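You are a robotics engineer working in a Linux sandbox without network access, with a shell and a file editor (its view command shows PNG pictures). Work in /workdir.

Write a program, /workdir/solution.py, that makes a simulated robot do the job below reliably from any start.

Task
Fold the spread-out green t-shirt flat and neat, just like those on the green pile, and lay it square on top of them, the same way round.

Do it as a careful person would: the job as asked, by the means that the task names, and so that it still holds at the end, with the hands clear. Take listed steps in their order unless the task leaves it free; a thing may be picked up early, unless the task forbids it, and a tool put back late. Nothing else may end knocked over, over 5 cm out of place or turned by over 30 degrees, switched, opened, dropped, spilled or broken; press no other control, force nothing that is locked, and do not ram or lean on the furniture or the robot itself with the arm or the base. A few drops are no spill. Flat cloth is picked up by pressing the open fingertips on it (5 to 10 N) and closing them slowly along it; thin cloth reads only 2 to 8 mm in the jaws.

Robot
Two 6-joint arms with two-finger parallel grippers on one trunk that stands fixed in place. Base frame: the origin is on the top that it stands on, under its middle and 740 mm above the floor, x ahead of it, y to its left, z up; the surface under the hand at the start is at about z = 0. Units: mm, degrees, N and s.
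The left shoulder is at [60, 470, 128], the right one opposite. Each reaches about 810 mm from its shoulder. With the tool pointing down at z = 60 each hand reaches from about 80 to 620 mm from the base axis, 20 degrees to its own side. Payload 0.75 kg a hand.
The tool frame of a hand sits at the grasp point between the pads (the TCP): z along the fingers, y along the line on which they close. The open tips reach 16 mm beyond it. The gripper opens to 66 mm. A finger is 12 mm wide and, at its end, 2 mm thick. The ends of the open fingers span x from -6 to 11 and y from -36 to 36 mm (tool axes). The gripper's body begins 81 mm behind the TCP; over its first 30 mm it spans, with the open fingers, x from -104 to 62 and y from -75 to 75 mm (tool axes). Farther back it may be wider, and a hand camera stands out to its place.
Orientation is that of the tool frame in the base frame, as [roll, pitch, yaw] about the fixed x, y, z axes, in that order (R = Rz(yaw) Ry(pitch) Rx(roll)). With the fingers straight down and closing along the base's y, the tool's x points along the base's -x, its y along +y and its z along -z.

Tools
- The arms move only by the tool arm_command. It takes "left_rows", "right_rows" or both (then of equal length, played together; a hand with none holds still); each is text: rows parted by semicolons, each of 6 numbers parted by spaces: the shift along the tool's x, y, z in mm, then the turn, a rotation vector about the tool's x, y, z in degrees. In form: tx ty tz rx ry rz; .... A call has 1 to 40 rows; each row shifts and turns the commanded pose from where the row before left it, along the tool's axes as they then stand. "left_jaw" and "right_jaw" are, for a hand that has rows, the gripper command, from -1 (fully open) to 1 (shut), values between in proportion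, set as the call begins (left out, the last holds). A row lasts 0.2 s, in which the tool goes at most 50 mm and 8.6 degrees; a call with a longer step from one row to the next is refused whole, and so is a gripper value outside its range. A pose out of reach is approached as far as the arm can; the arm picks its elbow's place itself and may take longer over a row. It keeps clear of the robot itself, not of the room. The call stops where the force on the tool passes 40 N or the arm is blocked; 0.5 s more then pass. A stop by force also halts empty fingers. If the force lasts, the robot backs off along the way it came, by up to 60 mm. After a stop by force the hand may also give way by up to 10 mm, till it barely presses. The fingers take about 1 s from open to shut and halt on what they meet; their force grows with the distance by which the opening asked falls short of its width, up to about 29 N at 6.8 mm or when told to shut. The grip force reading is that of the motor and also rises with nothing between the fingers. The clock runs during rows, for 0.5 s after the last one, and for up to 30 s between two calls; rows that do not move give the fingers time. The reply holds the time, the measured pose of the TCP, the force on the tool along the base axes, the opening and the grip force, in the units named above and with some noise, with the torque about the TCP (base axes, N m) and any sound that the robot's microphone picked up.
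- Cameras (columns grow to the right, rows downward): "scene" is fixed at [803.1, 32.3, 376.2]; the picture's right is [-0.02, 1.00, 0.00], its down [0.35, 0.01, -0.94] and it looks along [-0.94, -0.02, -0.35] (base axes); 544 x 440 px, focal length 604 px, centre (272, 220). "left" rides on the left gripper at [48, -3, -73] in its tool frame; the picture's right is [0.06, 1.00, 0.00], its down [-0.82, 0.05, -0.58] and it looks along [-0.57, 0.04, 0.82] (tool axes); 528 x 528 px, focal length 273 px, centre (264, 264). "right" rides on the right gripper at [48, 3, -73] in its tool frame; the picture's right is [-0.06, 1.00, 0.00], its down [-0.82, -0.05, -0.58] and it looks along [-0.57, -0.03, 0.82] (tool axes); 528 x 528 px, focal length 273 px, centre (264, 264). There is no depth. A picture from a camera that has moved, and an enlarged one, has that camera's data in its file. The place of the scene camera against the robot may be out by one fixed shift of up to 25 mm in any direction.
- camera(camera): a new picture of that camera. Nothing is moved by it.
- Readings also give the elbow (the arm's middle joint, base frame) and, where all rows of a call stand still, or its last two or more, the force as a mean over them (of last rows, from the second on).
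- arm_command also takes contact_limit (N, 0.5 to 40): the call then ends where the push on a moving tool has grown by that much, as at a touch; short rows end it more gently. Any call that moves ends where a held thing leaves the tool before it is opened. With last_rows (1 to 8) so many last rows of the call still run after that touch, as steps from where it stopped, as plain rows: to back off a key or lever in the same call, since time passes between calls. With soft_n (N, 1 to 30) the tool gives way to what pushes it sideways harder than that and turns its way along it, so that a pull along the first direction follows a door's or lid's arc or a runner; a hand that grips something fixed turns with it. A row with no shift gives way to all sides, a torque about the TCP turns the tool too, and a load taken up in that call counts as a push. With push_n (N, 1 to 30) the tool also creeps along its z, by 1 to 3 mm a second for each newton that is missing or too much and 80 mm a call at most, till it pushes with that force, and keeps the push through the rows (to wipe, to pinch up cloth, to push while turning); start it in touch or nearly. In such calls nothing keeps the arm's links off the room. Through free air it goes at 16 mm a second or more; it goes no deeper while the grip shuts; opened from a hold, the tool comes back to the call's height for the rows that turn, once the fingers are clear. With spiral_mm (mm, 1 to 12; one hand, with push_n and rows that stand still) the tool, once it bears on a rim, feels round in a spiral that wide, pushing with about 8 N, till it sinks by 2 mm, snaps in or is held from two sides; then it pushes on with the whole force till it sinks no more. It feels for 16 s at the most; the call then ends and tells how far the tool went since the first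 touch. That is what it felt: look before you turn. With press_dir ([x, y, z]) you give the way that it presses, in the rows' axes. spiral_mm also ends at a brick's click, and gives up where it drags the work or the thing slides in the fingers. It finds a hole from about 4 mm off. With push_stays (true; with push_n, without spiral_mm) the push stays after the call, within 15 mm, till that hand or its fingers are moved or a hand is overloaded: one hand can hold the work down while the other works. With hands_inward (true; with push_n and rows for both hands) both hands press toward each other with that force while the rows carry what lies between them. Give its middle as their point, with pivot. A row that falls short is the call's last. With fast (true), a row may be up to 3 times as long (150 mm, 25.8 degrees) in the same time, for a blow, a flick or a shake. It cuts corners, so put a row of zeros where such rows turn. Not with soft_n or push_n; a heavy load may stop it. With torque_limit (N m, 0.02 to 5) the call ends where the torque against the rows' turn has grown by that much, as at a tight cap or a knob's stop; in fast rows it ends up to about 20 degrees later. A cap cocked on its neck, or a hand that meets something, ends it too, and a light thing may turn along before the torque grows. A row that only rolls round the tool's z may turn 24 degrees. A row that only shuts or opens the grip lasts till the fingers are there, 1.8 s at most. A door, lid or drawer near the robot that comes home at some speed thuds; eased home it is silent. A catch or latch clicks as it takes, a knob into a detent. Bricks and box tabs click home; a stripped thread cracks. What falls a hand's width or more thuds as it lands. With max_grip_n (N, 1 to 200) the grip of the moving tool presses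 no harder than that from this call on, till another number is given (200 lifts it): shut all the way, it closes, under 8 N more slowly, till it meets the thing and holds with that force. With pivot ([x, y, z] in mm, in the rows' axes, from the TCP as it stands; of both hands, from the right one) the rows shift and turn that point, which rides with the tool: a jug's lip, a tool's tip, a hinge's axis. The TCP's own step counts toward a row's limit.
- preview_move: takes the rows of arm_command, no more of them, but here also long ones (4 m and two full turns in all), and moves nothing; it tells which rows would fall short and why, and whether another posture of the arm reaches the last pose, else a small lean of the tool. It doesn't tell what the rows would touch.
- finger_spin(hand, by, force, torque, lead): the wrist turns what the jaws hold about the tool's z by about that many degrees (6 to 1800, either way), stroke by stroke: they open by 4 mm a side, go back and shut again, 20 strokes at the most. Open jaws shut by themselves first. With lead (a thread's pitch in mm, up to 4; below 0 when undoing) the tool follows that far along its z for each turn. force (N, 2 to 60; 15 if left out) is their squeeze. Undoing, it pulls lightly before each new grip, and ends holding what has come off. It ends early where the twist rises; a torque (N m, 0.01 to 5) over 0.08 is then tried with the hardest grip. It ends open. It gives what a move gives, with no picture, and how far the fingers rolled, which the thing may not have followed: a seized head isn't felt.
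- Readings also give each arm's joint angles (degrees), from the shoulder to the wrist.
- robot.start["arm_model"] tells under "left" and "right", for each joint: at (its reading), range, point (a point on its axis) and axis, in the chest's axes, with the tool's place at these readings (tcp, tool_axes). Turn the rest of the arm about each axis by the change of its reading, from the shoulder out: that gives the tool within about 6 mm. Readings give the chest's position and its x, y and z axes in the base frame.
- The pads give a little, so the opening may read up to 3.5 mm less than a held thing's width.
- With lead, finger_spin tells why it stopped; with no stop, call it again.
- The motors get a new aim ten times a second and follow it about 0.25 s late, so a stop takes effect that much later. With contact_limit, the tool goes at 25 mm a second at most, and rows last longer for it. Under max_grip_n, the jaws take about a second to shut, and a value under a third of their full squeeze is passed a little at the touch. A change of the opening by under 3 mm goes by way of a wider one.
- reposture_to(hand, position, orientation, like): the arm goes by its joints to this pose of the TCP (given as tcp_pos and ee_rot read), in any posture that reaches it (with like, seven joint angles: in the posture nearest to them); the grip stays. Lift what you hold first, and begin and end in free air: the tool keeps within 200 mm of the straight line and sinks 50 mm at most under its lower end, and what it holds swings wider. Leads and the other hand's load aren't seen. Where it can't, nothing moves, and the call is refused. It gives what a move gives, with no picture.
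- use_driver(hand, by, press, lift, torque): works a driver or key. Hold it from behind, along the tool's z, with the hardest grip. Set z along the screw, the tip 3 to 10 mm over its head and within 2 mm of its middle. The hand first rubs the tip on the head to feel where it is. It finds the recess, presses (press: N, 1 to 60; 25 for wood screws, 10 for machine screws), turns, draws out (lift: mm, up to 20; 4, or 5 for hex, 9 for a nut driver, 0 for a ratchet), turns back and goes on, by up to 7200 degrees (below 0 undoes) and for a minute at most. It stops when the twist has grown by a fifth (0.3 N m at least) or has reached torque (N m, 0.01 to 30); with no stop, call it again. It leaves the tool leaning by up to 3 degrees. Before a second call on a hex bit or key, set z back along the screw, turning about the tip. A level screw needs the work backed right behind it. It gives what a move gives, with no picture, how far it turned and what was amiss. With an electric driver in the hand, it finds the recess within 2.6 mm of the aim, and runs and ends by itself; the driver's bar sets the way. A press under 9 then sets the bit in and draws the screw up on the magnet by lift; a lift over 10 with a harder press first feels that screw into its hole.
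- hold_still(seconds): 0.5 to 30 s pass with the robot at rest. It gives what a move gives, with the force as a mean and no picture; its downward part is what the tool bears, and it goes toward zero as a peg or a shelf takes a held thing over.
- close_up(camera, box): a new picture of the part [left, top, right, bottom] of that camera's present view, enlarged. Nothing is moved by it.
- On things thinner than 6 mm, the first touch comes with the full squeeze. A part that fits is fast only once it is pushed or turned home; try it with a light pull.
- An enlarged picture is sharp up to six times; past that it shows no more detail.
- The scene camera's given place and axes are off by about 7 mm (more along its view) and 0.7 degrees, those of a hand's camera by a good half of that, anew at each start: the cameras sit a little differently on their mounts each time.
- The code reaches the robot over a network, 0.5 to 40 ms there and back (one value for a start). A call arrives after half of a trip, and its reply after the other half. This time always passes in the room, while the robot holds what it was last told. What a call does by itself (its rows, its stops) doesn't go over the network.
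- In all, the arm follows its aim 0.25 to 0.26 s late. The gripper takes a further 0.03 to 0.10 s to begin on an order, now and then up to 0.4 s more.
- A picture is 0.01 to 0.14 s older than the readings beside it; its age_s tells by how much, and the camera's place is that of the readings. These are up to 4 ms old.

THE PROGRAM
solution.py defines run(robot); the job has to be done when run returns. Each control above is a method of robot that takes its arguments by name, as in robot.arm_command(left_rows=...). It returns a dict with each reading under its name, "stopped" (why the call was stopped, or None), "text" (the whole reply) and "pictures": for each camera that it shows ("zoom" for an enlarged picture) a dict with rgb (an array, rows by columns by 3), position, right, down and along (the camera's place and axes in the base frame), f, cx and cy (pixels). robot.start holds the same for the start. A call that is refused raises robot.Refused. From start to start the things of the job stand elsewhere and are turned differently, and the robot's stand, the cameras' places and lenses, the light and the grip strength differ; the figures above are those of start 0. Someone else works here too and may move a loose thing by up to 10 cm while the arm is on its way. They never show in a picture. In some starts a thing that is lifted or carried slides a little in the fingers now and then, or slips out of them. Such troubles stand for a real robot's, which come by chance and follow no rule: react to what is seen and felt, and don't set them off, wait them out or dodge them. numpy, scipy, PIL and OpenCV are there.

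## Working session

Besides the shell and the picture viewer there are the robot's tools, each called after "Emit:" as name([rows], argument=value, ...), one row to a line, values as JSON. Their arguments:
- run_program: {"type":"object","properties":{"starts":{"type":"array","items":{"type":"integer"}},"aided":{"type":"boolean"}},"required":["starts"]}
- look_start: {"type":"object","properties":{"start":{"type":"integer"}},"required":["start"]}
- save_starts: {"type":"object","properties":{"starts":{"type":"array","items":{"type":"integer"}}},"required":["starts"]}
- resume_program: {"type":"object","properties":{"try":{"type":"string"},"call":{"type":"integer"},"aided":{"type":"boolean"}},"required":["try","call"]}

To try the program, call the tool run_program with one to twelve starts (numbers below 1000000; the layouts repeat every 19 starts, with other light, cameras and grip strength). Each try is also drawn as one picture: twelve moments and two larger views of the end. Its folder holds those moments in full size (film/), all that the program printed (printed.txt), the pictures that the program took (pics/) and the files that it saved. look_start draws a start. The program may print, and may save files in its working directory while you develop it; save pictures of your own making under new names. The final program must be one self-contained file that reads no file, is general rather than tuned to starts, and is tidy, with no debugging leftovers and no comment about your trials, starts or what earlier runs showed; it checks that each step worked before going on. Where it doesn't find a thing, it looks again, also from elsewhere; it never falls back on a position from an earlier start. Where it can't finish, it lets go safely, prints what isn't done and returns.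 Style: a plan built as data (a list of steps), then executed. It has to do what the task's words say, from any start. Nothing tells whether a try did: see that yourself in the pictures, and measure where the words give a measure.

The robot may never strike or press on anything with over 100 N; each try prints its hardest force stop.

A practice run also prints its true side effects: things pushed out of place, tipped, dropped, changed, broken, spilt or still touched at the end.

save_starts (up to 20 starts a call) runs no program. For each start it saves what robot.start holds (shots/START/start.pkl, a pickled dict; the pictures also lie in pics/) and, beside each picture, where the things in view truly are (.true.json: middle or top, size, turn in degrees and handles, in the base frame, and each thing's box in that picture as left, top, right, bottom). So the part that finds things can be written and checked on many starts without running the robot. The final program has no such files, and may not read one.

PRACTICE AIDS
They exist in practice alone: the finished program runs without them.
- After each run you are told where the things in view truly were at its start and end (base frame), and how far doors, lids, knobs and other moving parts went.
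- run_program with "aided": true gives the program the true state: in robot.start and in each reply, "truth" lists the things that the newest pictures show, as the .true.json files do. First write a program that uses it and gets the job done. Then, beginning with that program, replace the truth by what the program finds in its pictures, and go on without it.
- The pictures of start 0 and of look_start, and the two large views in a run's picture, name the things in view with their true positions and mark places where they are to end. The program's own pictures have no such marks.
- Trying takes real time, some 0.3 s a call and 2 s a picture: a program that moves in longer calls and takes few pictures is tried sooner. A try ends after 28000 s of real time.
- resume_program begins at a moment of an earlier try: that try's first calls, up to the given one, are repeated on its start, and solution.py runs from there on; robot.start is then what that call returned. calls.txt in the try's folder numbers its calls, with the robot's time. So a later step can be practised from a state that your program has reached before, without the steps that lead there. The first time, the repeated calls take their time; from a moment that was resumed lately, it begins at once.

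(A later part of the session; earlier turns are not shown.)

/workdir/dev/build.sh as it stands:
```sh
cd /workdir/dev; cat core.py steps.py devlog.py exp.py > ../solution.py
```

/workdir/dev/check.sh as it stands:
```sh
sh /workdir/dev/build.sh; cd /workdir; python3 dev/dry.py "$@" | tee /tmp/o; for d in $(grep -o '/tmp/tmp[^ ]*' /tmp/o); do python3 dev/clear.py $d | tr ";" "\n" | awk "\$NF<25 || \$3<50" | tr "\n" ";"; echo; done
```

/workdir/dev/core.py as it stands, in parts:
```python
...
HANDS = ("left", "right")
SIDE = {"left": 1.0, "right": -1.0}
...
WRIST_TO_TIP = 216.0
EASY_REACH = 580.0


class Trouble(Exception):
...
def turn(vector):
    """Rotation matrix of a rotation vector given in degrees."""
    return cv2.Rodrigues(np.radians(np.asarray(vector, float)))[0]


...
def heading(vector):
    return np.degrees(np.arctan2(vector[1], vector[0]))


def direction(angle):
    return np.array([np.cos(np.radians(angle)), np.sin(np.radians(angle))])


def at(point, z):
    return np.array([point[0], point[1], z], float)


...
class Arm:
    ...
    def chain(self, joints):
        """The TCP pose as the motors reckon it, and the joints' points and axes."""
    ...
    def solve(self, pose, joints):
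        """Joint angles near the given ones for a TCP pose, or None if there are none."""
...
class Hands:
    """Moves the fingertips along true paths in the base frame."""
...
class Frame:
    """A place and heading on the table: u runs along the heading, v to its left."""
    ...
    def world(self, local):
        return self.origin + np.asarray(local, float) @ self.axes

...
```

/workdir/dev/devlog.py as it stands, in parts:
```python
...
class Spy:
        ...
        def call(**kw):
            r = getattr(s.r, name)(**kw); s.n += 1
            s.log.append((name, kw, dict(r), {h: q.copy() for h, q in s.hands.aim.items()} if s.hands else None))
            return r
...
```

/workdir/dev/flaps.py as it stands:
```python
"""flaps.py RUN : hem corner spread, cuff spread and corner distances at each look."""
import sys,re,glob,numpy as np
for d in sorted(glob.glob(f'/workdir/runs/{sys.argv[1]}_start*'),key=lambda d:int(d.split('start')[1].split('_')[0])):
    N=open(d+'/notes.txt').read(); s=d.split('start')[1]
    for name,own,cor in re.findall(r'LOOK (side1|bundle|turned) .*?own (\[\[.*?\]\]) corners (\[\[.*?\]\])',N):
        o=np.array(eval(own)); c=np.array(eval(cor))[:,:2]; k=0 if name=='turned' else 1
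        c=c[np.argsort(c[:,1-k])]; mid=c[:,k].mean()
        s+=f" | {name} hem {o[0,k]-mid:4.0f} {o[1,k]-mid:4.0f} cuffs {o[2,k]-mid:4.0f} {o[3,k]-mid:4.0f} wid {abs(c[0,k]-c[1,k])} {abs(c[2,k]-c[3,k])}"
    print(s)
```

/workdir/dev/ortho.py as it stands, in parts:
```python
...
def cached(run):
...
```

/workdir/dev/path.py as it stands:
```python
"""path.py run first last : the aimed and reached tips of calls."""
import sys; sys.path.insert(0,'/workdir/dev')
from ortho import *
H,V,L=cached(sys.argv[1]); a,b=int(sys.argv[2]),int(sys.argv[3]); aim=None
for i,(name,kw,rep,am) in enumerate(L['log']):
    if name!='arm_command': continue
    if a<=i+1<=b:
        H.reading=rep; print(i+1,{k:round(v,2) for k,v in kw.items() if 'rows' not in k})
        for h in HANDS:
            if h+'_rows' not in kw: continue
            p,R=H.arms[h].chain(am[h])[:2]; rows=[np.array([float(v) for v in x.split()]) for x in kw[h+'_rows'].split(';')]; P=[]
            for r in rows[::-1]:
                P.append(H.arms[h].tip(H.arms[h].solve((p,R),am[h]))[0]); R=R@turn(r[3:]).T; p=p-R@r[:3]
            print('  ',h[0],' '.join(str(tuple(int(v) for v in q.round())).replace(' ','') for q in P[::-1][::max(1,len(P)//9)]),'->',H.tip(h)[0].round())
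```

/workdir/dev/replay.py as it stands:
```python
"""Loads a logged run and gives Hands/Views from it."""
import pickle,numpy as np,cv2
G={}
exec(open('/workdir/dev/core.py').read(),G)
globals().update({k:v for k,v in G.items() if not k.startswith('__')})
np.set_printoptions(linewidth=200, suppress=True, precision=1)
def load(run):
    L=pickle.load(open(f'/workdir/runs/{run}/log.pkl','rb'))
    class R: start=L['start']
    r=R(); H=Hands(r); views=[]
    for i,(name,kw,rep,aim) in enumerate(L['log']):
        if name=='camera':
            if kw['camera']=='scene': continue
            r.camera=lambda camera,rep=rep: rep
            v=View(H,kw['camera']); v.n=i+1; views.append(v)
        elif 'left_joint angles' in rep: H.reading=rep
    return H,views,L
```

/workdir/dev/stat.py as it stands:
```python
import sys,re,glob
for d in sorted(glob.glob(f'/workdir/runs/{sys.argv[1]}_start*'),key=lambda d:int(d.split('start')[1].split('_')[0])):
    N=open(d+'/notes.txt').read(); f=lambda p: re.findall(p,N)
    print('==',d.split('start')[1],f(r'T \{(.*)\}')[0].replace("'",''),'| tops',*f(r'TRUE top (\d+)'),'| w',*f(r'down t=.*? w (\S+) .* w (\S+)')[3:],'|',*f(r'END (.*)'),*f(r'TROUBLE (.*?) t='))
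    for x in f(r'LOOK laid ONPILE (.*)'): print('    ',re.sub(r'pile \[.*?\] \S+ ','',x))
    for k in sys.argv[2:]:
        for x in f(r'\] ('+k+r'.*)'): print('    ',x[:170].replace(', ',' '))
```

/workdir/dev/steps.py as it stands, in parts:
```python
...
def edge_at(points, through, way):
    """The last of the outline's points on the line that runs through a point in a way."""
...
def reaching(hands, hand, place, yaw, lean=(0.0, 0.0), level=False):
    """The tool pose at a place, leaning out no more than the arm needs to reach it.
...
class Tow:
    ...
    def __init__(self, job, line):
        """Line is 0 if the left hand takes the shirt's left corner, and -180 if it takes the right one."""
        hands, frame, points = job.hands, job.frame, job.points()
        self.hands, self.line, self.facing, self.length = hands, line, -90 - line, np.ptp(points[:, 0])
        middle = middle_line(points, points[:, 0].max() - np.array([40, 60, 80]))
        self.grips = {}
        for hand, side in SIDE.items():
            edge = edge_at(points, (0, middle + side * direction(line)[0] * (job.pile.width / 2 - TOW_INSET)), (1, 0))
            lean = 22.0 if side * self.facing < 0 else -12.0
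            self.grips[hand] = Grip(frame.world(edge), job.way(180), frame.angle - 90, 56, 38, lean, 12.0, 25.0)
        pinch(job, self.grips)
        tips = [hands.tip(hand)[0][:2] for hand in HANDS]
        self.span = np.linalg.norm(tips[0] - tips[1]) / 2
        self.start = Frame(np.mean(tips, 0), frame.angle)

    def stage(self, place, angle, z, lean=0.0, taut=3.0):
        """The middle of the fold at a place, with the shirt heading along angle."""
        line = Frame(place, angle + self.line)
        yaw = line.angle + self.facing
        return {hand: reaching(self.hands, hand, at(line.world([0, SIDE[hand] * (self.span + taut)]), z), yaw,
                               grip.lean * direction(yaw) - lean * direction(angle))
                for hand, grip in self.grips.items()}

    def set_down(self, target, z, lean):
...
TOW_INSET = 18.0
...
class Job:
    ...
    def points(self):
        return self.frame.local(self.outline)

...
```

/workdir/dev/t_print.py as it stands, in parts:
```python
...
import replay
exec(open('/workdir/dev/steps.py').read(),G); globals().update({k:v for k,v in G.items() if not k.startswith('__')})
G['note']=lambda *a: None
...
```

```bash
cd /workdir; cat > dev/limits.py <<'E'
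"""limits.py DIR... : the least margin of each joint from its limit, with the call."""
import sys; sys.path.insert(0,'/workdir/dev')
from replay import *
for d in sys.argv[1:]:
    L=pickle.load(open(d+'/log.pkl','rb'))
    class R: start=L['start']
    H=Hands(R()); out={}
    for i,(name,kw,rep,am) in enumerate(L['log']):
        if name!='arm_command': continue
        for h in HANDS:
            if h+'_rows' not in kw: continue
            A=H.arms[h]; p,R_=A.chain(am[h])[:2]; q=am[h]
            for r in [np.array([float(v) for v in x.split()]) for x in kw[h+'_rows'].split(';')][::-1]:
                q=A.solve((p,R_),q); m=np.minimum(q-A.limits[:,0],A.limits[:,1]-q); m[4]=min(m[4],abs(q[4]))
                for j in range(6):
                    if m[j]<14: out[(h[0],j,i+1)]=min(out.get((h[0],j,i+1),99),m[j])
                R_=R_@turn(r[3:]).T; p=p-R_@r[:3]
    print(d[-8:],' '.join(f'{h}{j}@{i}:{m:.0f}' for (h,j,i),m in out.items()))
E
python3 dev/limits.py runs/035_start*
```

```text
start191 l4@16:13 r4@16:13 r4@19:14 l1@73:13 l1@76:13 l1@77:13 l4@145:3 l4@147:4 l4@179:3 l4@181:5
start192 l4@16:13 r4@16:13 r4@19:13 l4@23:6 l4@25:9 l1@73:13 l1@76:13 l1@77:13 l4@81:12 l4@82:13 l4@138:6 l4@140:10 l4@147:5 l4@149:6 r5@169:9 r5@171:11 r5@172:12 l4@181:5 l4@183:6 l4@198:6
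start193 l4@16:13 r4@16:13 r4@19:14 l4@21:9 l4@23:10 l1@73:13 l1@76:13 l1@77:13 l4@81:14 l4@135:11 l4@137:11 l4@146:5 l4@148:7 r5@168:8 r5@170:10 r5@171:11 l4@180:6 l4@182:7 l4@195:11 l4@197:12
start194 l4@16:13 r4@16:13 r4@19:13 l4@21:10 l4@23:10 l4@81:14 l4@134:11 l4@136:11 l4@145:4 l4@147:5 l4@179:4 l4@181:5 l4@194:10 l4@196:11
start195 l4@16:13 r4@16:13 r4@19:14 l4@23:5 l4@25:9 l4@137:7 l4@139:10 l4@146:4 l4@148:5 l4@180:5 l4@182:6 l4@197:7
start196 l4@16:13 r4@16:13 r4@19:14 l4@23:6 l4@25:10 l4@137:4 l4@139:8 l4@146:5 l4@148:6 l4@180:6 l4@182:7 l4@197:4
start197 l4@16:13 r4@16:13 r4@19:14 l4@23:10 l4@25:14 l4@138:8 l4@140:11 l4@147:5 l4@149:6 r5@169:6 r5@171:8 r5@172:10 l4@181:5 l4@183:6 l4@198:8
start198 l4@16:13 r4@16:13 r4@19:14 l4@23:11 l4@25:14 r4@60:13 r4@62:13 l4@137:8 l4@139:11 l4@146:4 l4@148:5 r5@168:13 l4@180:5 l4@182:6 l4@197:8
start199 l4@16:13 r4@16:13 l4@19:14 r4@19:14 l4@23:4 l4@25:8 l1@72:13 l1@73:12 l1@76:12 l1@77:12 l1@78:13 l4@81:14 l4@137:5 l4@139:9 l4@146:7 l4@148:7 l4@179:3 l4@181:4 l4@191:12 l4@196:5
start200 l4@16:13 r4@16:13 r4@19:13 r1@52:13 r1@55:13 r1@56:13 r4@60:11 r4@61:11 l1@73:14 l1@76:14 l1@77:14 l4@138:14 l4@147:6 l4@149:7 r1@162:13 r1@165:13 r5@168:10 r5@170:12 r5@171:13 r1@175:9 r1@176:9 r1@177:13 l4@180:6 l4@182:7 l4@197:14
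start201 l4@16:13 r4@16:13 r4@19:14 l4@23:13 r1@52:12 r1@55:12 r1@56:12 l1@72:14 l1@73:11 l1@76:11 l1@77:11 l1@78:13 l4@138:10 l4@140:14 l4@147:6 l4@149:7 l4@180:3 l4@182:4 l4@197:11
start202 l4@16:13 r4@16:13 r4@19:14 l4@23:14 r1@52:14 r1@55:14 r1@56:14 r4@60:13 r4@62:14 l1@73:14 l1@76:14 l1@77:14 l4@137:11 l4@139:14 l4@146:6 l4@148:7 l4@180:6 l4@182:7 l4@197:11
```

```bash
cd /workdir/dev; python3 - <<'E'
s=open('steps.py').read()
s=s.replace('''        line = Frame(place, angle + self.line)
        yaw = line.angle + self.facing
        return {hand: reaching(self.hands, hand, at(line.world([0, SIDE[hand] * (self.span + taut)]), z), yaw,
                               grip.lean * direction(yaw) - lean * direction(angle))
                for hand, grip in self.grips.items()}
''','''        poses = {}
        for hand, side in SIDE.items():
            tip = at(Frame(place, angle + self.line).world([0, side * (self.span + taut)]), z)
            yaw = side * min(side * (angle - 90), EASY_ROLL + side * heading(tip - self.hands.arms[hand].shoulder))
            tilt = self.grips[hand].lean * direction(angle - 90) - lean * direction(angle)
            poses[hand] = reaching(self.hands, hand, tip, yaw, tilt)
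        return poses
''')
s=s.replace("self.hands, self.line, self.facing, self.length = hands, line, -90 - line, np.ptp(points[:, 0])","self.hands, self.line, self.length = hands, line, np.ptp(points[:, 0])")
s=s.replace('''            edge = edge_at(points, (0, middle + side * direction(line)[0] * (job.pile.width / 2 - TOW_INSET)), (1, 0))
            lean = 22.0 if side * self.facing < 0 else -12.0
''','''            corner = side * direction(line)[0]
            edge = edge_at(points, (0, middle + corner * (job.pile.width / 2 - TOW_INSET)), (1, 0))
            lean = 22.0 if corner > 0 else -12.0
''')
open('steps.py','w').write(s)
c=open('core.py').read().replace("EASY_REACH = 580.0\n","EASY_REACH = 580.0\nEASY_ROLL = 161.0\n"); open('core.py','w').write(c)
E
sh check.sh 193 196 199 202 | tee /tmp/o2; python3 limits.py $(grep -o '/tmp/tmp[^ ]*' /tmp/o2) | sed 's/ [lr]4@[0-9]*:[0-9]*//g'
```

```text
The shirt lies folded on the pile.
193 /tmp/tmpuo1jds50_start193 [188] STEP 9
The shirt lies folded on the pile.
196 /tmp/tmp08g5_8u0_start196 [188] STEP 9
The shirt lies folded on the pile.
199 /tmp/tmpk8n8u8u0_start199 [188] STEP 9
The shirt lies folded on the pile.
202 /tmp/tmp0km_0bu4_start202 [188] STEP 9
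 58: pole 47 arms 88; 79: pole 47 arms 88; 89: pole 62 arms -3; 158: pole 48 arms 66; 159: pole 38 arms 54;
 58: pole 47 arms 88; 79: pole 47 arms 88; 89: pole 63 arms -2; 158: pole 48 arms 66;
 79: pole 44 arms 93; 89: pole 43 arms -2; 92: pole 43 arms 41; 93: pole 45 arms 45; 94: pole 47 arms 49; 95: pole 47 arms 49; 96: pole 47 arms 49; 97: pole 47 arms 49; 158: pole 48 arms 66;
 58: pole 47 arms 89; 79: pole 47 arms 87; 89: pole 62 arms -2; 158: pole 49 arms 64;
start193
start196 r5@159:14
start199 l1@72:14 l1@73:14 l1@76:14 l1@77:14
start202 r5@159:14
```

Emit:
run_program(starts=[203,204,205,206,207,208,209,210,211,212,213,214], aided=true)

```text
start 203: the program ran to its end; ended at 328 s after 191 calls; force stops 0; side effects: none; picture: runs/036_start203/film.png
truly, at the start (base frame, mm): green t-shirt middle [289.0, 3.0, 2.0], its own corners (two of the hem, then the upper outer ends) [[50.0, 159.0, 2.0], [65.0, -174.0, 2.0], [415.0, -244.0, 3.0], [392.0, 260.0, 3.0]], the middle of its top edge [492.0, 12.0, 2.0], 100% lying open; folded green t-shirt middle [374.0, 409.0, 52.0], turned 90.0 degrees; folded green t-shirt middle [368.0, 415.0, 31.0], turned 91.0 degrees; folded green t-shirt middle [365.0, 411.0, 10.0], turned 89.0 degrees
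truly, at the end (base frame, mm): green t-shirt middle [375.0, 411.0, 74.0], its own corners (two of the hem, then the upper outer ends) [[300.0, 376.0, 72.0], [302.0, 446.0, 71.0], [371.0, 365.0, 71.0], [331.0, 452.0, 77.0]], the middle of its top edge [254.0, 410.0, 62.0], 29% lying open; folded green t-shirt middle [370.0, 409.0, 52.0], turned 90.0 degrees; folded green t-shirt middle [353.0, 411.0, 31.0], turned 91.0 degrees; folded green t-shirt middle [351.0, 411.0, 10.0], turned 91.0 degrees
The shirt lies folded on the pile.

start 204: the program ran to its end; ended at 281 s after 163 calls; force stops 1, the hardest at 40 N; side effects: ct pile was pushed out of place; picture: runs/036_start204/film.png
truly, at the start (base frame, mm): green t-shirt middle [280.0, 101.0, 2.0], its own corners (two of the hem, then the upper outer ends) [[52.0, 271.0, 2.0], [46.0, -62.0, 2.0], [390.0, -153.0, 3.0], [399.0, 351.0, 3.0]], the middle of its top edge [483.0, 97.0, 2.0], 100% lying open; folded green t-shirt middle [324.0, 509.0, 52.0], turned 90.0 degrees; folded green t-shirt middle [318.0, 515.0, 31.0], turned 91.0 degrees; folded green t-shirt middle [315.0, 511.0, 10.0], turned 89.0 degrees
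truly, at the end (base frame, mm): green t-shirt middle [253.0, -51.0, 13.0], its own corners (two of the hem, then the upper outer ends) [[288.0, -139.0, 16.0], [230.0, -142.0, 10.0], [278.0, -41.0, 5.0], [226.0, -70.0, 20.0]], the middle of its top edge [257.0, -161.0, 3.0], 27% lying open; folded green t-shirt middle [316.0, 208.0, 52.0], turned 94.0 degrees; folded green t-shirt middle [310.0, 208.0, 31.0], turned 94.0 degrees; folded green t-shirt middle [307.0, 206.0, 10.0], turned 93.0 degrees
While trying to draw the pile within reach: a move was cut short (stopped in row 32 (left hand): the force on the tool passed its limit at 40 N (the readings are from after the stop); the commanded pose is now the measured one).
Gave up, as no folded shirt shows its print there. Not done: draw the pile within reach; lay the shirt on the pile; put the pile back; take the hands clear.

start 205: the program ran to its end; ended at 333 s after 191 calls; force stops 0; side effects: none; picture: runs/036_start205/film.png
truly, at the start (base frame, mm): green t-shirt middle [323.0, 5.0, 2.0], its own corners (two of the hem, then the upper outer ends) [[93.0, 174.0, 2.0], [90.0, -159.0, 2.0], [435.0, -249.0, 3.0], [440.0, 256.0, 3.0]], the middle of its top edge [526.0, 3.0, 2.0], 100% lying open; folded green t-shirt middle [374.0, 409.0, 52.0], turned 90.0 degrees; folded green t-shirt middle [368.0, 415.0, 31.0], turned 91.0 degrees; folded green t-shirt middle [365.0, 411.0, 10.0], turned 89.0 degrees
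truly, at the end (base frame, mm): green t-shirt middle [388.0, 399.0, 74.0], its own corners (two of the hem, then the upper outer ends) [[284.0, 364.0, 74.0], [296.0, 461.0, 74.0], [379.0, 374.0, 67.0], [372.0, 434.0, 73.0]], the middle of its top edge [284.0, 396.0, 70.0], 28% lying open; folded green t-shirt middle [383.0, 400.0, 52.0], turned 90.0 degrees; folded green t-shirt middle [367.0, 405.0, 31.0], turned 90.0 degrees; folded green t-shirt middle [366.0, 404.0, 10.0], turned 90.0 degrees
The shirt lies folded on the pile.

start 206: the program ran to its end; ended at 339 s after 191 calls; force stops 0; side effects: none; picture: runs/036_start206/film.png
truly, at the start (base frame, mm): green t-shirt middle [283.0, -2.0, 2.0], its own corners (two of the hem, then the upper outer ends) [[50.0, 163.0, 2.0], [53.0, -170.0, 2.0], [400.0, -254.0, 3.0], [396.0, 251.0, 3.0]], the middle of its top edge [486.0, -1.0, 2.0], 100% lying open; folded green t-shirt middle [324.0, 409.0, 52.0], turned 90.0 degrees; folded green t-shirt middle [318.0, 415.0, 31.0], turned 91.0 degrees; folded green t-shirt middle [315.0, 411.0, 10.0], turned 89.0 degrees
truly, at the end (base frame, mm): green t-shirt middle [334.0, 412.0, 74.0], its own corners (two of the hem, then the upper outer ends) [[244.0, 384.0, 73.0], [245.0, 470.0, 73.0], [355.0, 380.0, 68.0], [315.0, 452.0, 74.0]], the middle of its top edge [225.0, 428.0, 69.0], 27% lying open; folded green t-shirt middle [320.0, 407.0, 52.0], turned 91.0 degrees; folded green t-shirt middle [306.0, 411.0, 31.0], turned 91.0 degrees; folded green t-shirt middle [305.0, 411.0, 10.0], turned 91.0 degrees
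The shirt lies folded on the pile.

start 207: the program ran to its end; ended at 341 s after 192 calls; force stops 0; side effects: none; picture: runs/036_start207/film.png
truly, at the start (base frame, mm): green t-shirt middle [325.0, -41.0, 2.0], its own corners (two of the hem, then the upper outer ends) [[94.0, 126.0, 2.0], [93.0, -207.0, 2.0], [439.0, -294.0, 3.0], [440.0, 211.0, 3.0]], the middle of its top edge [528.0, -41.0, 2.0], 100% lying open; folded green t-shirt middle [374.0, 409.0, 52.0], turned 90.0 degrees; folded green t-shirt middle [368.0, 415.0, 31.0], turned 91.0 degrees; folded green t-shirt middle [365.0, 411.0, 10.0], turned 89.0 degrees
truly, at the end (base frame, mm): green t-shirt middle [389.0, 410.0, 74.0], its own corners (two of the hem, then the upper outer ends) [[311.0, 366.0, 73.0], [308.0, 453.0, 71.0], [398.0, 399.0, 69.0], [340.0, 437.0, 77.0]], the middle of its top edge [274.0, 395.0, 64.0], 29% lying open; folded green t-shirt middle [375.0, 411.0, 52.0], turned 92.0 degrees; folded green t-shirt middle [356.0, 413.0, 31.0], turned 92.0 degrees; folded green t-shirt middle [354.0, 413.0, 10.0], turned 92.0 degrees
The shirt lies folded on the pile.

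start 208: the program ran to its end; ended at 338 s after 191 calls; force stops 0; side effects: none; picture: runs/036_start208/film.png
truly, at the start (base frame, mm): green t-shirt middle [278.0, 35.0, 2.0], its own corners (two of the hem, then the upper outer ends) [[48.0, 203.0, 2.0], [45.0, -130.0, 2.0], [391.0, -218.0, 3.0], [395.0, 286.0, 3.0]], the middle of its top edge [481.0, 33.0, 2.0], 100% lying open; folded green t-shirt middle [374.0, 459.0, 52.0], turned 90.0 degrees; folded green t-shirt middle [368.0, 465.0, 31.0], turned 91.0 degrees; folded green t-shirt middle [365.0, 461.0, 10.0], turned 89.0 degrees
truly, at the end (base frame, mm): green t-shirt middle [383.0, 457.0, 75.0], its own corners (two of the hem, then the upper outer ends) [[311.0, 422.0, 70.0], [301.0, 500.0, 71.0], [382.0, 431.0, 67.0], [357.0, 428.0, 76.0]], the middle of its top edge [265.0, 460.0, 64.0], 28% lying open; folded green t-shirt middle [371.0, 457.0, 52.0], turned 93.0 degrees; folded green t-shirt middle [355.0, 460.0, 31.0], turned 92.0 degrees; folded green t-shirt middle [354.0, 460.0, 10.0], turned 92.0 degrees
The shirt lies folded on the pile.

start 209: the program ran to its end; ended at 327 s after 190 calls; force stops 0; side effects: none; picture: runs/036_start209/film.png
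truly, at the start (base frame, mm): green t-shirt middle [319.0, 12.0, 2.0], its own corners (two of the hem, then the upper outer ends) [[81.0, 170.0, 2.0], [94.0, -163.0, 2.0], [443.0, -235.0, 3.0], [424.0, 269.0, 3.0]], the middle of its top edge [522.0, 20.0, 2.0], 100% lying open; folded green t-shirt middle [374.0, 409.0, 52.0], turned 90.0 degrees; folded green t-shirt middle [368.0, 415.0, 31.0], turned 91.0 degrees; folded green t-shirt middle [365.0, 411.0, 10.0], turned 89.0 degrees
truly, at the end (base frame, mm): green t-shirt middle [386.0, 398.0, 75.0], its own corners (two of the hem, then the upper outer ends) [[306.0, 371.0, 71.0], [302.0, 438.0, 71.0], [379.0, 376.0, 67.0], [357.0, 405.0, 76.0]], the middle of its top edge [277.0, 403.0, 64.0], 28% lying open; folded green t-shirt middle [381.0, 402.0, 52.0], turned 90.0 degrees; folded green t-shirt middle [362.0, 406.0, 31.0], turned 90.0 degrees; folded green t-shirt middle [360.0, 406.0, 10.0], turned 91.0 degrees
The shirt lies folded on the pile.

start 210: the program ran to its end; ended at 333 s after 191 calls; force stops 0; side effects: none; picture: runs/036_start210/film.png
truly, at the start (base frame, mm): green t-shirt middle [282.0, 20.0, 2.0], its own corners (two of the hem, then the upper outer ends) [[21.0, 135.0, 2.0], [90.0, -190.0, 2.0], [446.0, -203.0, 3.0], [342.0, 291.0, 3.0]], the middle of its top edge [481.0, 62.0, 2.0], 100% lying open; folded green t-shirt middle [374.0, 459.0, 52.0], turned 90.0 degrees; folded green t-shirt middle [368.0, 465.0, 31.0], turned 91.0 degrees; folded green t-shirt middle [365.0, 461.0, 10.0], turned 89.0 degrees
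truly, at the end (base frame, mm): green t-shirt middle [382.0, 444.0, 75.0], its own corners (two of the hem, then the upper outer ends) [[293.0, 417.0, 71.0], [300.0, 476.0, 71.0], [374.0, 398.0, 73.0], [363.0, 482.0, 75.0]], the middle of its top edge [272.0, 447.0, 66.0], 26% lying open; folded green t-shirt middle [379.0, 448.0, 52.0], turned 88.0 degrees; folded green t-shirt middle [362.0, 452.0, 31.0], turned 89.0 degrees; folded green t-shirt middle [360.0, 452.0, 10.0], turned 89.0 degrees
The shirt lies folded on the pile.

start 211: the program ran to its end; ended at 337 s after 191 calls; force stops 0; side effects: none; picture: runs/036_start211/film.png
truly, at the start (base frame, mm): green t-shirt middle [284.0, -69.0, 2.0], its own corners (two of the hem, then the upper outer ends) [[53.0, 99.0, 2.0], [52.0, -234.0, 2.0], [397.0, -322.0, 3.0], [400.0, 183.0, 3.0]], the middle of its top edge [487.0, -70.0, 2.0], 100% lying open; folded green t-shirt middle [324.0, 359.0, 52.0], turned 90.0 degrees; folded green t-shirt middle [318.0, 365.0, 31.0], turned 91.0 degrees; folded green t-shirt middle [315.0, 361.0, 10.0], turned 89.0 degrees
truly, at the end (base frame, mm): green t-shirt middle [345.0, 354.0, 74.0], its own corners (two of the hem, then the upper outer ends) [[255.0, 327.0, 74.0], [262.0, 410.0, 73.0], [347.0, 323.0, 70.0], [312.0, 397.0, 82.0]], the middle of its top edge [234.0, 363.0, 64.0], 29% lying open; folded green t-shirt middle [334.0, 352.0, 52.0], turned 90.0 degrees; folded green t-shirt middle [317.0, 358.0, 31.0], turned 91.0 degrees; folded green t-shirt middle [315.0, 357.0, 10.0], turned 90.0 degrees
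The shirt lies folded on the pile.

start 212: the program ran to its end; ended at 344 s after 191 calls; force stops 0; side effects: none; picture: runs/036_start212/film.png
truly, at the start (base frame, mm): green t-shirt middle [264.0, 73.0, 2.0], its own corners (two of the hem, then the upper outer ends) [[13.0, 209.0, 2.0], [56.0, -122.0, 2.0], [410.0, -163.0, 3.0], [346.0, 338.0, 3.0]], the middle of its top edge [465.0, 98.0, 2.0], 100% lying open; folded green t-shirt middle [324.0, 509.0, 52.0], turned 90.0 degrees; folded green t-shirt middle [318.0, 515.0, 31.0], turned 91.0 degrees; folded green t-shirt middle [315.0, 511.0, 10.0], turned 89.0 degrees
truly, at the end (base frame, mm): green t-shirt middle [336.0, 505.0, 73.0], its own corners (two of the hem, then the upper outer ends) [[245.0, 487.0, 71.0], [248.0, 555.0, 72.0], [313.0, 469.0, 71.0], [315.0, 537.0, 73.0]], the middle of its top edge [228.0, 511.0, 65.0], 29% lying open; folded green t-shirt middle [316.0, 504.0, 52.0], turned 89.0 degrees; folded green t-shirt middle [311.0, 508.0, 31.0], turned 89.0 degrees; folded green t-shirt middle [311.0, 508.0, 10.0], turned 89.0 degrees
The shirt lies folded on the pile.

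start 213: the program ran to its end; ended at 339 s after 191 calls; force stops 0; side effects: none; picture: runs/036_start213/film.png
truly, at the start (base frame, mm): green t-shirt middle [320.0, 83.0, 2.0], its own corners (two of the hem, then the upper outer ends) [[70.0, 221.0, 2.0], [110.0, -110.0, 2.0], [464.0, -154.0, 3.0], [404.0, 347.0, 3.0]], the middle of its top edge [522.0, 107.0, 2.0], 100% lying open; folded green t-shirt middle [374.0, 509.0, 52.0], turned 90.0 degrees; folded green t-shirt middle [368.0, 515.0, 31.0], turned 91.0 degrees; folded green t-shirt middle [365.0, 511.0, 10.0], turned 89.0 degrees
truly, at the end (base frame, mm): green t-shirt middle [397.0, 495.0, 74.0], its own corners (two of the hem, then the upper outer ends) [[300.0, 465.0, 73.0], [306.0, 535.0, 71.0], [374.0, 443.0, 72.0], [368.0, 531.0, 75.0]], the middle of its top edge [293.0, 486.0, 74.0], 27% lying open; folded green t-shirt middle [383.0, 505.0, 52.0], turned 91.0 degrees; folded green t-shirt middle [370.0, 506.0, 31.0], turned 91.0 degrees; folded green t-shirt middle [370.0, 505.0, 10.0], turned 90.0 degrees
The shirt lies folded on the pile.

start 214: the program ran to its end; ended at 336 s after 191 calls; force stops 0; side effects: none; picture: runs/036_start214/film.png
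truly, at the start (base frame, mm): green t-shirt middle [316.0, -49.0, 2.0], its own corners (two of the hem, then the upper outer ends) [[90.0, 124.0, 2.0], [79.0, -208.0, 2.0], [423.0, -305.0, 3.0], [439.0, 199.0, 3.0]], the middle of its top edge [519.0, -56.0, 2.0], 100% lying open; folded green t-shirt middle [374.0, 359.0, 52.0], turned 90.0 degrees; folded green t-shirt middle [368.0, 365.0, 31.0], turned 91.0 degrees; folded green t-shirt middle [365.0, 361.0, 10.0], turned 89.0 degrees
truly, at the end (base frame, mm): green t-shirt middle [393.0, 363.0, 74.0], its own corners (two of the hem, then the upper outer ends) [[301.0, 337.0, 72.0], [331.0, 414.0, 72.0], [408.0, 359.0, 67.0], [351.0, 401.0, 82.0]], the middle of its top edge [277.0, 375.0, 64.0], 29% lying open; folded green t-shirt middle [380.0, 350.0, 52.0], turned 89.0 degrees; folded green t-shirt middle [368.0, 353.0, 31.0], turned 91.0 degrees; folded green t-shirt middle [365.0, 349.0, 10.0], turned 91.0 degrees
The shirt lies folded on the pile.
```

```bash
cd /workdir; sed -i "s/f(r'down t=.\*? w (\\\\S+) .\* w (\\\\S+)')\[3:\]/f(r'down t=.*? w (\\\\S+) .* w (\\\\S+)')[4:]/" dev/stat.py; python3 dev/ends.py 036; python3 dev/stat.py 036 | cut -c1-200; python3 dev/flaps.py 036; tail -8 runs/036_start204/notes.txt | cut -c1-300; python3 dev/path.py 036_start204 137 143
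```

```text
ok
== 203 SWERVE: 5.0, SWERVE_TURN: 0.0, LAST_TAUT: -2.0 | tops 20 27 32 37 39 | w ('5.9', '6.3') ('6.3', '6.1') | height 33.0 print shift [-10.5 4.1] 
     top 94 neck [-115. 1.] corners [[101 -82] [105 88] [-109 80] [-113 -85]] hem [[-70 -33] [-68 37]] 
== 204 SWERVE: 35.0, SWERVE_TURN: 0.0, LAST_TAUT: -2.0 | tops 22 27 38 39 35 | w ('7.0', '6.4') | no folded shirt shows its print there
== 205 SWERVE: 60.0, SWERVE_TURN: 0.0, LAST_TAUT: -2.0 | tops 21 27 30 38 33 | w ('6.3', '6.6') ('6.6', '6.3') | height 32.0 print shift [7. -5.4] 
     top 99 neck [-99. -4.] corners [[104 -85] [103 83] [-90 101] [-106 -92]] hem [[-99 -36] [-86 62]] 
== 206 SWERVE: 5.0, SWERVE_TURN: 12.0, LAST_TAUT: -2.0 | tops 21 35 39 43 35 | w ('6.3', '7.3') ('8.0', '5.9') | height 32.0 print shift [5.4 11.7] 
     top 98 neck [-93. 21.] corners [[108 91] [-74 112] [-85 -78] [102 -93]] hem [[-75 -22] [-74 64]] 
== 207 SWERVE: 35.0, SWERVE_TURN: 12.0, LAST_TAUT: -2.0 | tops 21 30 34 32 39 | w ('6.6', '6.5') ('7.2', '6.5') | height 33.0 print shift [3.8 -0.7] 
     top 95 neck [-100. -14.] corners [[111 -88] [112 92] [-99 74] [-83 -100]] hem [[-64 -44] [-66 45]] 
== 208 SWERVE: 60.0, SWERVE_TURN: 12.0, LAST_TAUT: -2.0 | tops 20 38 33 42 37 | w ('6.4', '7.0') ('6.6', '5.8') | height 38.0 print shift [3.5 2.6] 
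     top 98 neck [-106. 6.] corners [[109 -93] [113 89] [-100 91] [-96 -91]] hem [[-62 -34] [-68 45]] 
== 209 SWERVE: 5.0, SWERVE_TURN: 0.0, LAST_TAUT: 3.0 | tops 23 34 37 39 36 | w ('6.0', '5.2') ('6.8', '5.7') | height 39.0 print shift [0.7 -2.4] 
     top 96 neck [-104. 2.] corners [[102 -85] [97 84] [-102 91] [-93 -104]] hem [[-76 -30] [-80 37]] 
== 210 SWERVE: 35.0, SWERVE_TURN: 0.0, LAST_TAUT: 3.0 | tops 20 27 32 47 42 | w ('7.6', '7.0') ('7.0', '6.1') | height 31.0 print shift [-0.6 2.6] 
     top 98 neck [-107. -5.] corners [[96 -87] [92 89] [-103 77] [-101 -87]] hem [[-85 -35] [-80 26]] 
== 211 SWERVE: 60.0, SWERVE_TURN: 0.0, LAST_TAUT: 3.0 | tops 20 20 31 46 37 | w ('6.8', '6.2') ('5.8', '6.0') | height 33.0 print shift [5.2 4. ] 
     top 93 neck [-101. 9.] corners [[112 84] [-72 112] [-100 -86] [102 -94]] hem [[-79 -26] [-72 57]] 
== 212 SWERVE: 5.0, SWERVE_TURN: 12.0, LAST_TAUT: 3.0 | tops 21 34 36 36 35 | w ('7.2', '7.0') ('6.1', '5.8') | height 29.0 print shift [6.5 1.4] 
     top 93 neck [-88. 6.] corners [[122 86] [-82 96] [-86 -92] [111 -92]] hem [[-71 -19] [-68 50]] 
== 213 SWERVE: 35.0, SWERVE_TURN: 12.0, LAST_TAUT: 3.0 | tops 22 35 30 46 33 | w ('6.3', '6.6') ('5.6', '5.9') | height 29.0 print shift [10.2 -11.1] 
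     top 94 neck [-91. -17.] corners [[106 -97] [112 78] [-75 93] [-78 -112]] hem [[-84 -38] [-76 32]] 
== 214 SWERVE: 60.0, SWERVE_TURN: 12.0, LAST_TAUT: 3.0 | tops 24 40 40 38 35 | w ('5.8', '6.7') ('7.0', '5.4') | height 37.0 print shift [-0.5 10.8] 
     top 94 neck [-102. 23.] corners [[118 94] [-81 110] [-93 -75] [99 -86]] hem [[-79 -14] [-49 62]] 
203 | side1 hem   30  -30 cuffs   48  -61 wid 150 183 | bundle hem   33  -31 cuffs   41  -45 wid 177 146 | turned hem   38  -30 cuffs   44  -43 wid 145 166
204 | side1 hem   38  -23 cuffs   20  -41 wid 167 178 | bundle hem   42  -21 cuffs   23  -26 wid 193 175 | turned hem   36  -22 cuffs   26  -26 wid 180 188
205 | side1 hem   39  -45 cuffs   53  -32 wid 141 181 | bundle hem   38  -52 cuffs   24  -34 wid 199 188 | turned hem   37  -55 cuffs   25  -34 wid 189 188
206 | side1 hem   18  -54 cuffs   53  -40 wid 133 176 | bundle hem   24  -53 cuffs   25  -46 wid 195 160 | turned hem   31  -52 cuffs   25  -44 wid 168 184
207 | side1 hem   37  -41 cuffs   57  -39 wid 139 182 | bundle hem   36  -42 cuffs   12  -38 wid 188 144 | turned hem   48  -32 cuffs   14  -32 wid 153 173
208 | side1 hem   37  -34 cuffs   63   29 wid 148 183 | bundle hem   36  -32 cuffs   22   28 wid 198 134 | turned hem   44  -27 cuffs   24   30 wid 152 181
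209 | side1 hem   24  -41 cuffs   50   -6 wid 158 174 | bundle hem   24  -36 cuffs   20   -8 wid 184 153 | turned hem   30  -34 cuffs   23   -5 wid 170 173
210 | side1 hem   29  -24 cuffs   49  -47 wid 159 155 | bundle hem   32  -25 cuffs   48  -33 wid 195 152 | turned hem   28  -31 cuffs   48  -35 wid 143 178
211 | side1 hem   28  -44 cuffs   55  -48 wid 162 189 | bundle hem   32  -42 cuffs   34  -44 wid 186 150 | turned hem   32  -43 cuffs   37  -44 wid 157 178
212 | side1 hem   40  -30 cuffs   26  -37 wid 149 186 | bundle hem   30  -42 cuffs   33  -32 wid 198 162 | turned hem   33  -41 cuffs   40  -27 wid 172 177
213 | side1 hem   47  -29 cuffs   53  -45 wid 149 176 | bundle hem   37  -30 cuffs   53  -36 wid 191 172 | turned hem   29  -39 cuffs   54  -37 wid 174 180
214 | side1 hem   44  -26 cuffs   52  -46 wid 136 185 | bundle hem   29  -39 cuffs   -6  -37 wid 198 157 | turned hem   28  -40 cuffs   -0  -37 wid 170 193
[118] shut t=189.3 | l [332.7 80.8 11.1] aim [341.6 82. 11.1] Fz 9.3 w 7.7 | r [342.3 -60.3 14.6] aim [345.3 -64.9 14.6] Fz 8.9 w 7.3 
[121] down t=196.2 | l [320.1 25.3 12.7] aim [328.6 24.7 24. ] Fz 2.6 w 7.0 | r [187.5 31.2 15.7] aim [191.2 34.7 24. ] Fz 4.1 w 6.4 
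[131] LOOK turned t=208.7 TRUE top 35 mid [253, -51, 13] neck [257, -161, 3] own [[288, -139, 16], [230, -142, 10], [278, -41, 5], [226, -70, 20]] corners [[345, -148, 19], [342, 38, 7], [154, 36, 4], [165, -147, 15]] 
[131] size [216. 198.] mid [114.3 -2.2] 
[131] STEP 6 
[137] pile [330.6 509.9] 0.9 220 182 56.0 
[140] RETRY a move was cut short (stopped in row 32 (left hand): the force on the tool passed its limit at 40 N (the readings are from after the stop); the commanded pose is now the measured one) t=235.2 | l [326.3 308.6 6.1] aim [326.3 308.6 6.1] Fz -2.1 w 66.0 
[160] TROUBLE no folded shirt shows its print there t=276.6 
138 {'left_jaw': -1.0, 'right_jaw': -1.0}
   l (336,625,336) (339,629,303) (339,633,271) (338,635,241) (336,637,214) (333,638,189) (331,638,166) (330,639,147) (329,641,130) -> [325. 643. 128.]
   r (340,-320,280) (340,-320,280) (340,-320,280) (340,-320,280) (340,-320,280) (340,-320,280) (340,-320,280) (340,-320,280) (340,-320,280) -> [ 343. -319.  272.]
139 {}
   l (329,640,110) (329,639,90) (329,638,70) (329,637,50) (329,636,30) -> [327. 638.  28.]
140 {}
   l (329,633,21) (329,614,12) (329,582,12) (329,547,12) (329,511,12) (329,475,12) (329,440,12) (329,404,12) (329,369,12) (329,333,12) (329,298,12) -> [326. 309.   6.]
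141 {'left_jaw': -1.0, 'right_jaw': -1.0}
   l (326,309,6) -> [326. 309.   6.]
   r (340,-320,280) -> [ 343. -319.  272.]
142 {}
   l (326,309,31) (326,309,56) (326,309,80) (326,309,105) (326,309,130) -> [324. 309. 120.]
143 {'left_jaw': -1.0, 'right_jaw': -1.0}
   l (325,308,132) (324,306,136) (322,304,140) (322,303,144) (321,301,149) (321,300,154) (322,299,159) (323,298,165) (324,297,170) (326,296,177) (328,296,183) (331,295,190) -> [330. 297. 188.]
   r (340,-320,280) (340,-320,280) (340,-320,280) (340,-320,280) (340,-320,280) (340,-320,280) (340,-320,280) (340,-320,280) (340,-320,280) (340,-320,280) (340,-320,280) (340,-320,280) -> [ 343. -319.  272.]
```

View /workdir/pics/t.png

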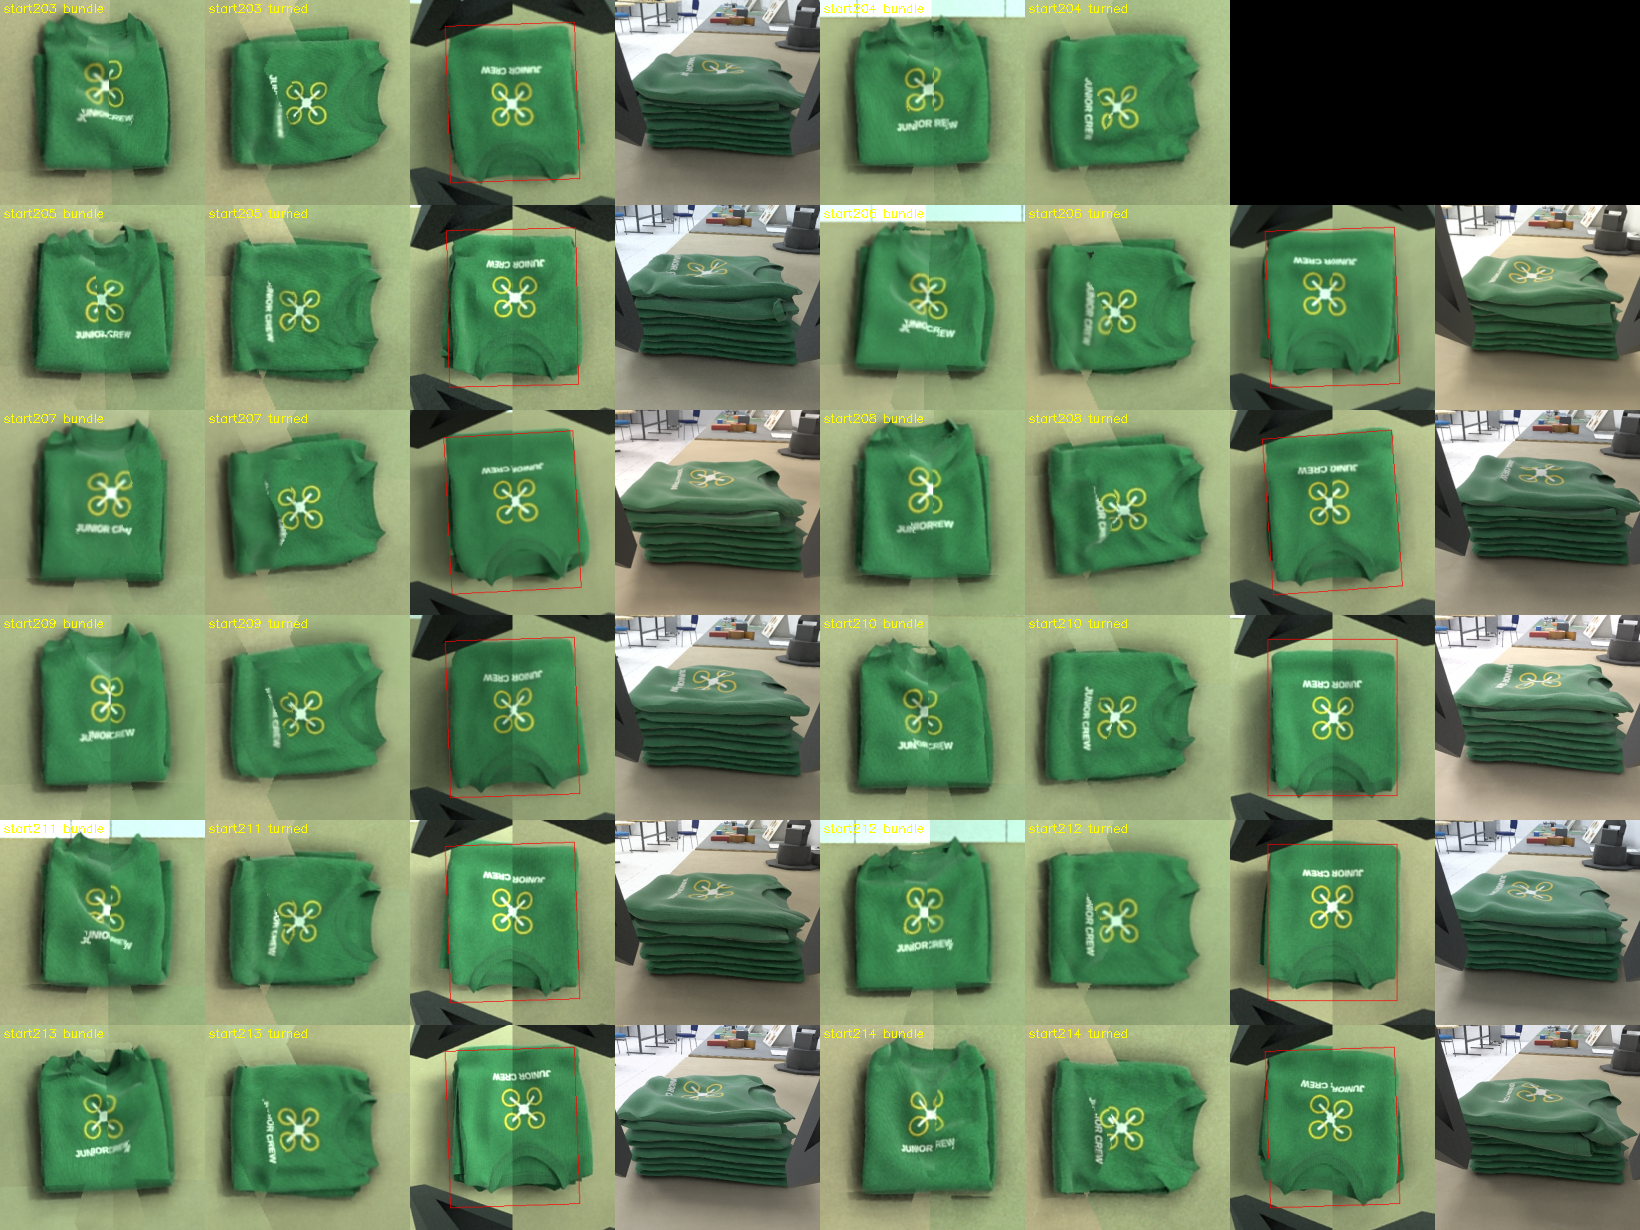

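```bash
cd /workdir; python3 - <<'E'
import sys; sys.path.insert(0,'/workdir/dev')
from ortho import *
import glob
H,V,L=cached('036_start204')
print(L['log'][139][2]['text'][:700]); print(H.arms['left'].errors)
for d in sorted(glob.glob('/workdir/runs/03[56]_start*')):
    run=d.split('/')[-1]; L=pickle.load(open(d+'/log.pkl','rb'))
    class R: start=L['start']
    H=Hands(R())
    for h,e in L['errors'].items(): H.arms[h].errors=e
    s=run; last=None
    for i,(name,kw,rep,am) in enumerate(L['log']):
        if name=='arm_command':
            H.reading=rep
            if i>L['states'][6]['n'] and 'right_rows' not in kw and H.tip('left')[0][2]<20 and len(kw['left_rows'].split(';'))>8 and 'push_n' not in kw: s+=f" | {H.tip('left')[0]} F {np.array(rep['left_contact_force'])} j {np.array(rep['left_joint angles'])[[1,3,4,5]].round()}"
            if 'push_n' in kw and 'left_jaw' in kw: last=H.tip('left')[0][2]; s+=f' z{last:.0f}'
    print(s)
E
```

```text
t: 235.2
left_tcp_pos: [325.1, 312.2, 22.0]
left_ee_rot: [-178.6, 28.0, 93.9]
left_contact_force: [-1.1, -0.9, -2.1]
left_wrist_torque: [0.05, -0.16, 0.16]
left_width: 66.0
left_finger_force: 0.1
left_joint angles: [13.6, 2.8, 0.0, 136.1, 42.7, 41.9, -105.5]
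left_elbow: [131.8, 452.0, 425.0]
right_tcp_pos: [337.9, -309.7, 286.9]
right_ee_rot: [175.8, 3.3, -98.9]
right_contact_force: [-1.6, -0.2, -2.7]
right_wrist_torque: [0.05, -0.21, -0.03]
right_width: 66.0
right_finger_force: 0.1
right_joint angles: [26.8, -5.5, 0.0, 85.2, 5.2, 101.7, -53.5]
right_elbow: [87.1, -455.9, 432.1]
left joints allow a turn about the tool's z of: [70.0, -280.0]
chest position: [0.2, 0.1, 128.0]
chest axes: [[1.0
[ 0.2 -0.1  0.2 -1.9 -0.4  0.4  3.  -2.   2.1 -0.9  1.8 -2.5 -0.2 -0.3 -0. ]
035_start191 z4 z5 z13 z10 z12 | [366.7 288.2   6.6] F [-6.2  3.7  1. ] j [ 10. 125.  40.  43.] z13 | [376.1 360.2   6.2] F [ 6.5 -5.7 -2.4] j [ 20. 110. -22.  68.]
035_start192 z3 z3 z9 z8 z9 | [324.5 291.7   4.1] F [-4.4  3.3  2.4] j [  4. 135.  41.  41.] z11 | [338.3 261.1   7.8] F [ 6.  -6.9 -3.6] j [ 24. 102. -18.  78.]
035_start193 z2 z1 z4 z6 z7 | [319.1 293.8   5.9] F [-6.4  3.2  1.4] j [  3. 136.  40.  42.] z7 | [330.2 412.6   6.9] F [ 7.7 -5.2 -3.2] j [ 10. 126. -26.  64.]
035_start194 z1 z1 z10 z10 z9 | [381.5 291.7   8.3] F [-5.1  1.4  1. ] j [ 11. 123.  37.  48.] z11 | [387.  408.6  10.8] F [ 6.6 -5.5 -1.9] j [ 16. 114. -26.  68.]
035_start195 z3 z3 z1 z4 z7 | [383.1 296.9   5. ] F [-6.2  5.3  4.3] j [ 12. 123.  35.  47.] z7 | [388.7 259.3   6.5] F [ 8.5 -8.2 -2.3] j [ 30.  92. -22.  81.]
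035_start196 z3 z3 z6 z7 z8 | [376.1 291.2   5.9] F [-6.4  3.2  1.8] j [ 11. 124.  36.  47.] z9 | [382.  252.7   4.5] F [ 7.  -7.7  0.1] j [ 30.  94. -21.  80.]
035_start197 z4 z4 z7 z9 z10 | [326.8 291.4   8.7] F [-4.8  3.3  1.7] j [  4. 134.  39.  43.] z10 | [336.8 312.5   9.1] F [ 5.7 -7.  -3.2] j [ 19. 111. -22.  73.]
035_start198 z3 z2 z7 z8 z9 | [380.8 292.5   5.8] F [-6.2  3.1  1.8] j [ 12. 123.  37.  48.] z10 | [388.7 308.3   6.9] F [ 6.8 -7.2 -3.2] j [ 25. 101. -22.  76.]
035_start199 z3 z3 z5 z7 z8 | [370.5 293.6   4.5] F [-5.6  2.9  4.2] j [ 11. 124.  40.  47.] z7 | [380.3 216.9   4.5] F [  7.1 -10.2  -1.4] j [ 35.  83. -16.  87.]
035_start200 z3 z2 z3 z6 z8 | [371.8 288.2   6.8] F [-4.6  2.4  2.2] j [ 10. 126.  36.  40.] z8 | [377.9 307.1   5. ] F [ 5.8 -7.3 -2.8] j [ 23. 104. -23.  70.]
035_start201 z1 z1 z1 z3 z6 | [365.3 296.3   5.5] F [-3.8  3.   3.6] j [  9. 127.  37.  42.] z5 | [380.3 307.1  16.7] F [  6.3 -10.2   3.4] j [ 23. 102. -22.  74.]
035_start202 z3 z3 z10 z9 z9 | [368.2 286.6   6.1] F [-6.1  3.3  2.3] j [ 10. 125.  41.  44.] z11 | [377.9 309.2   5.7] F [ 7.5 -6.7 -2.3] j [ 24. 103. -18.  73.]
036_start203 z4 z4 z9 z10 z9 | [371.2 294.7   5.9] F [-4.8  3.1  1.9] j [ 10. 126.  37.  45.] z11 | [380.5 313.5   8.2] F [ 6.9 -7.3 -2.5] j [ 24. 103. -22.  75.]
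036_start204 z4 z5 z11 z11 z11 | [326.3 308.6   6.1] F [-1.1 -0.9 -2.1] j [  3. 136.  43.  42.]
036_start205 z3 z3 z7 z8 z10 | [370.1 289.1   7.2] F [-5.5  4.2  2.1] j [ 10. 124.  41.  46.] z9 | [378.2 309.8   6.4] F [ 7.  -7.  -3.1] j [ 24. 102. -17.  75.]
036_start206 z4 z4 z10 z10 z10 | [323.2 292.4   5.9] F [-5.3  3.4  1.6] j [  3. 136.  39.  40.] z12 | [335.4 314.6   9. ] F [ 5.4 -6.7 -2.4] j [ 18. 112. -22.  71.]
036_start207 z3 z3 z3 z5 z8 | [374.6 292.9   5.7] F [-6.5  2.8  2.1] j [ 11. 124.  36.  46.] z8 | [385.8 316.3   7.5] F [ 8.1 -6.5 -3.2] j [ 25. 102. -23.  76.]
036_start208 z3 z3 z5 z7 z9 | [374.  292.9   6.1] F [-5.2  2.2  1.7] j [ 10. 125.  35.  45.] z8 | [387.3 365.    7.5] F [ 6.1 -5.6 -1.7] j [ 21. 109. -26.  71.]
036_start209 z3 z3 z8 z8 z8 | [375.9 290.7   5.1] F [-6.1  2.5  3. ] j [ 11. 125.  38.  46.] z10 | [384.7 308.5   5.1] F [ 7.1 -7.  -3.4] j [ 25. 102. -21.  75.]
036_start210 z4 z5 z13 z11 z11 | [371.  287.1   5.4] F [-4.9  2.9  2.2] j [ 11. 124.  39.  44.] z13 | [376.5 353.9   4.7] F [ 7.2 -4.9 -1.5] j [ 20. 110. -22.  68.]
036_start211 z1 z0 z6 z6 z6 | [327.2 291.2   7.4] F [-4.7  2.8  1.5] j [  3. 134.  40.  43.] z8 | [337.1 260.1   7.1] F [ 5.6 -8.3 -2. ] j [ 24. 102. -18.  78.]
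036_start212 z2 z3 z5 z7 z8 | [317.1 291.9   4.9] F [-5.7  3.1  2.3] j [  4. 135.  40.  42.] z8 | [326.6 412.2   9. ] F [ 7.  -5.2 -2.4] j [  9. 126. -26.  63.]
036_start213 z3 z3 z12 z11 z10 | [375.8 291.    6.4] F [-4.8  3.5  2.3] j [ 11. 124.  38.  47.] z12 | [382.  406.9  10.8] F [ 7.6 -6.  -2.1] j [ 16. 115. -26.  68.]
036_start214 z1 z1 z-1 z2 z5 | [376.2 297.2   6.3] F [-6.4  3.3  2.2] j [ 10. 124.  34.  47.] z5 | [385.9 250.2  15.3] F [  4.4 -11.1   9.8] j [ 29.  92. -21.  82.]
```

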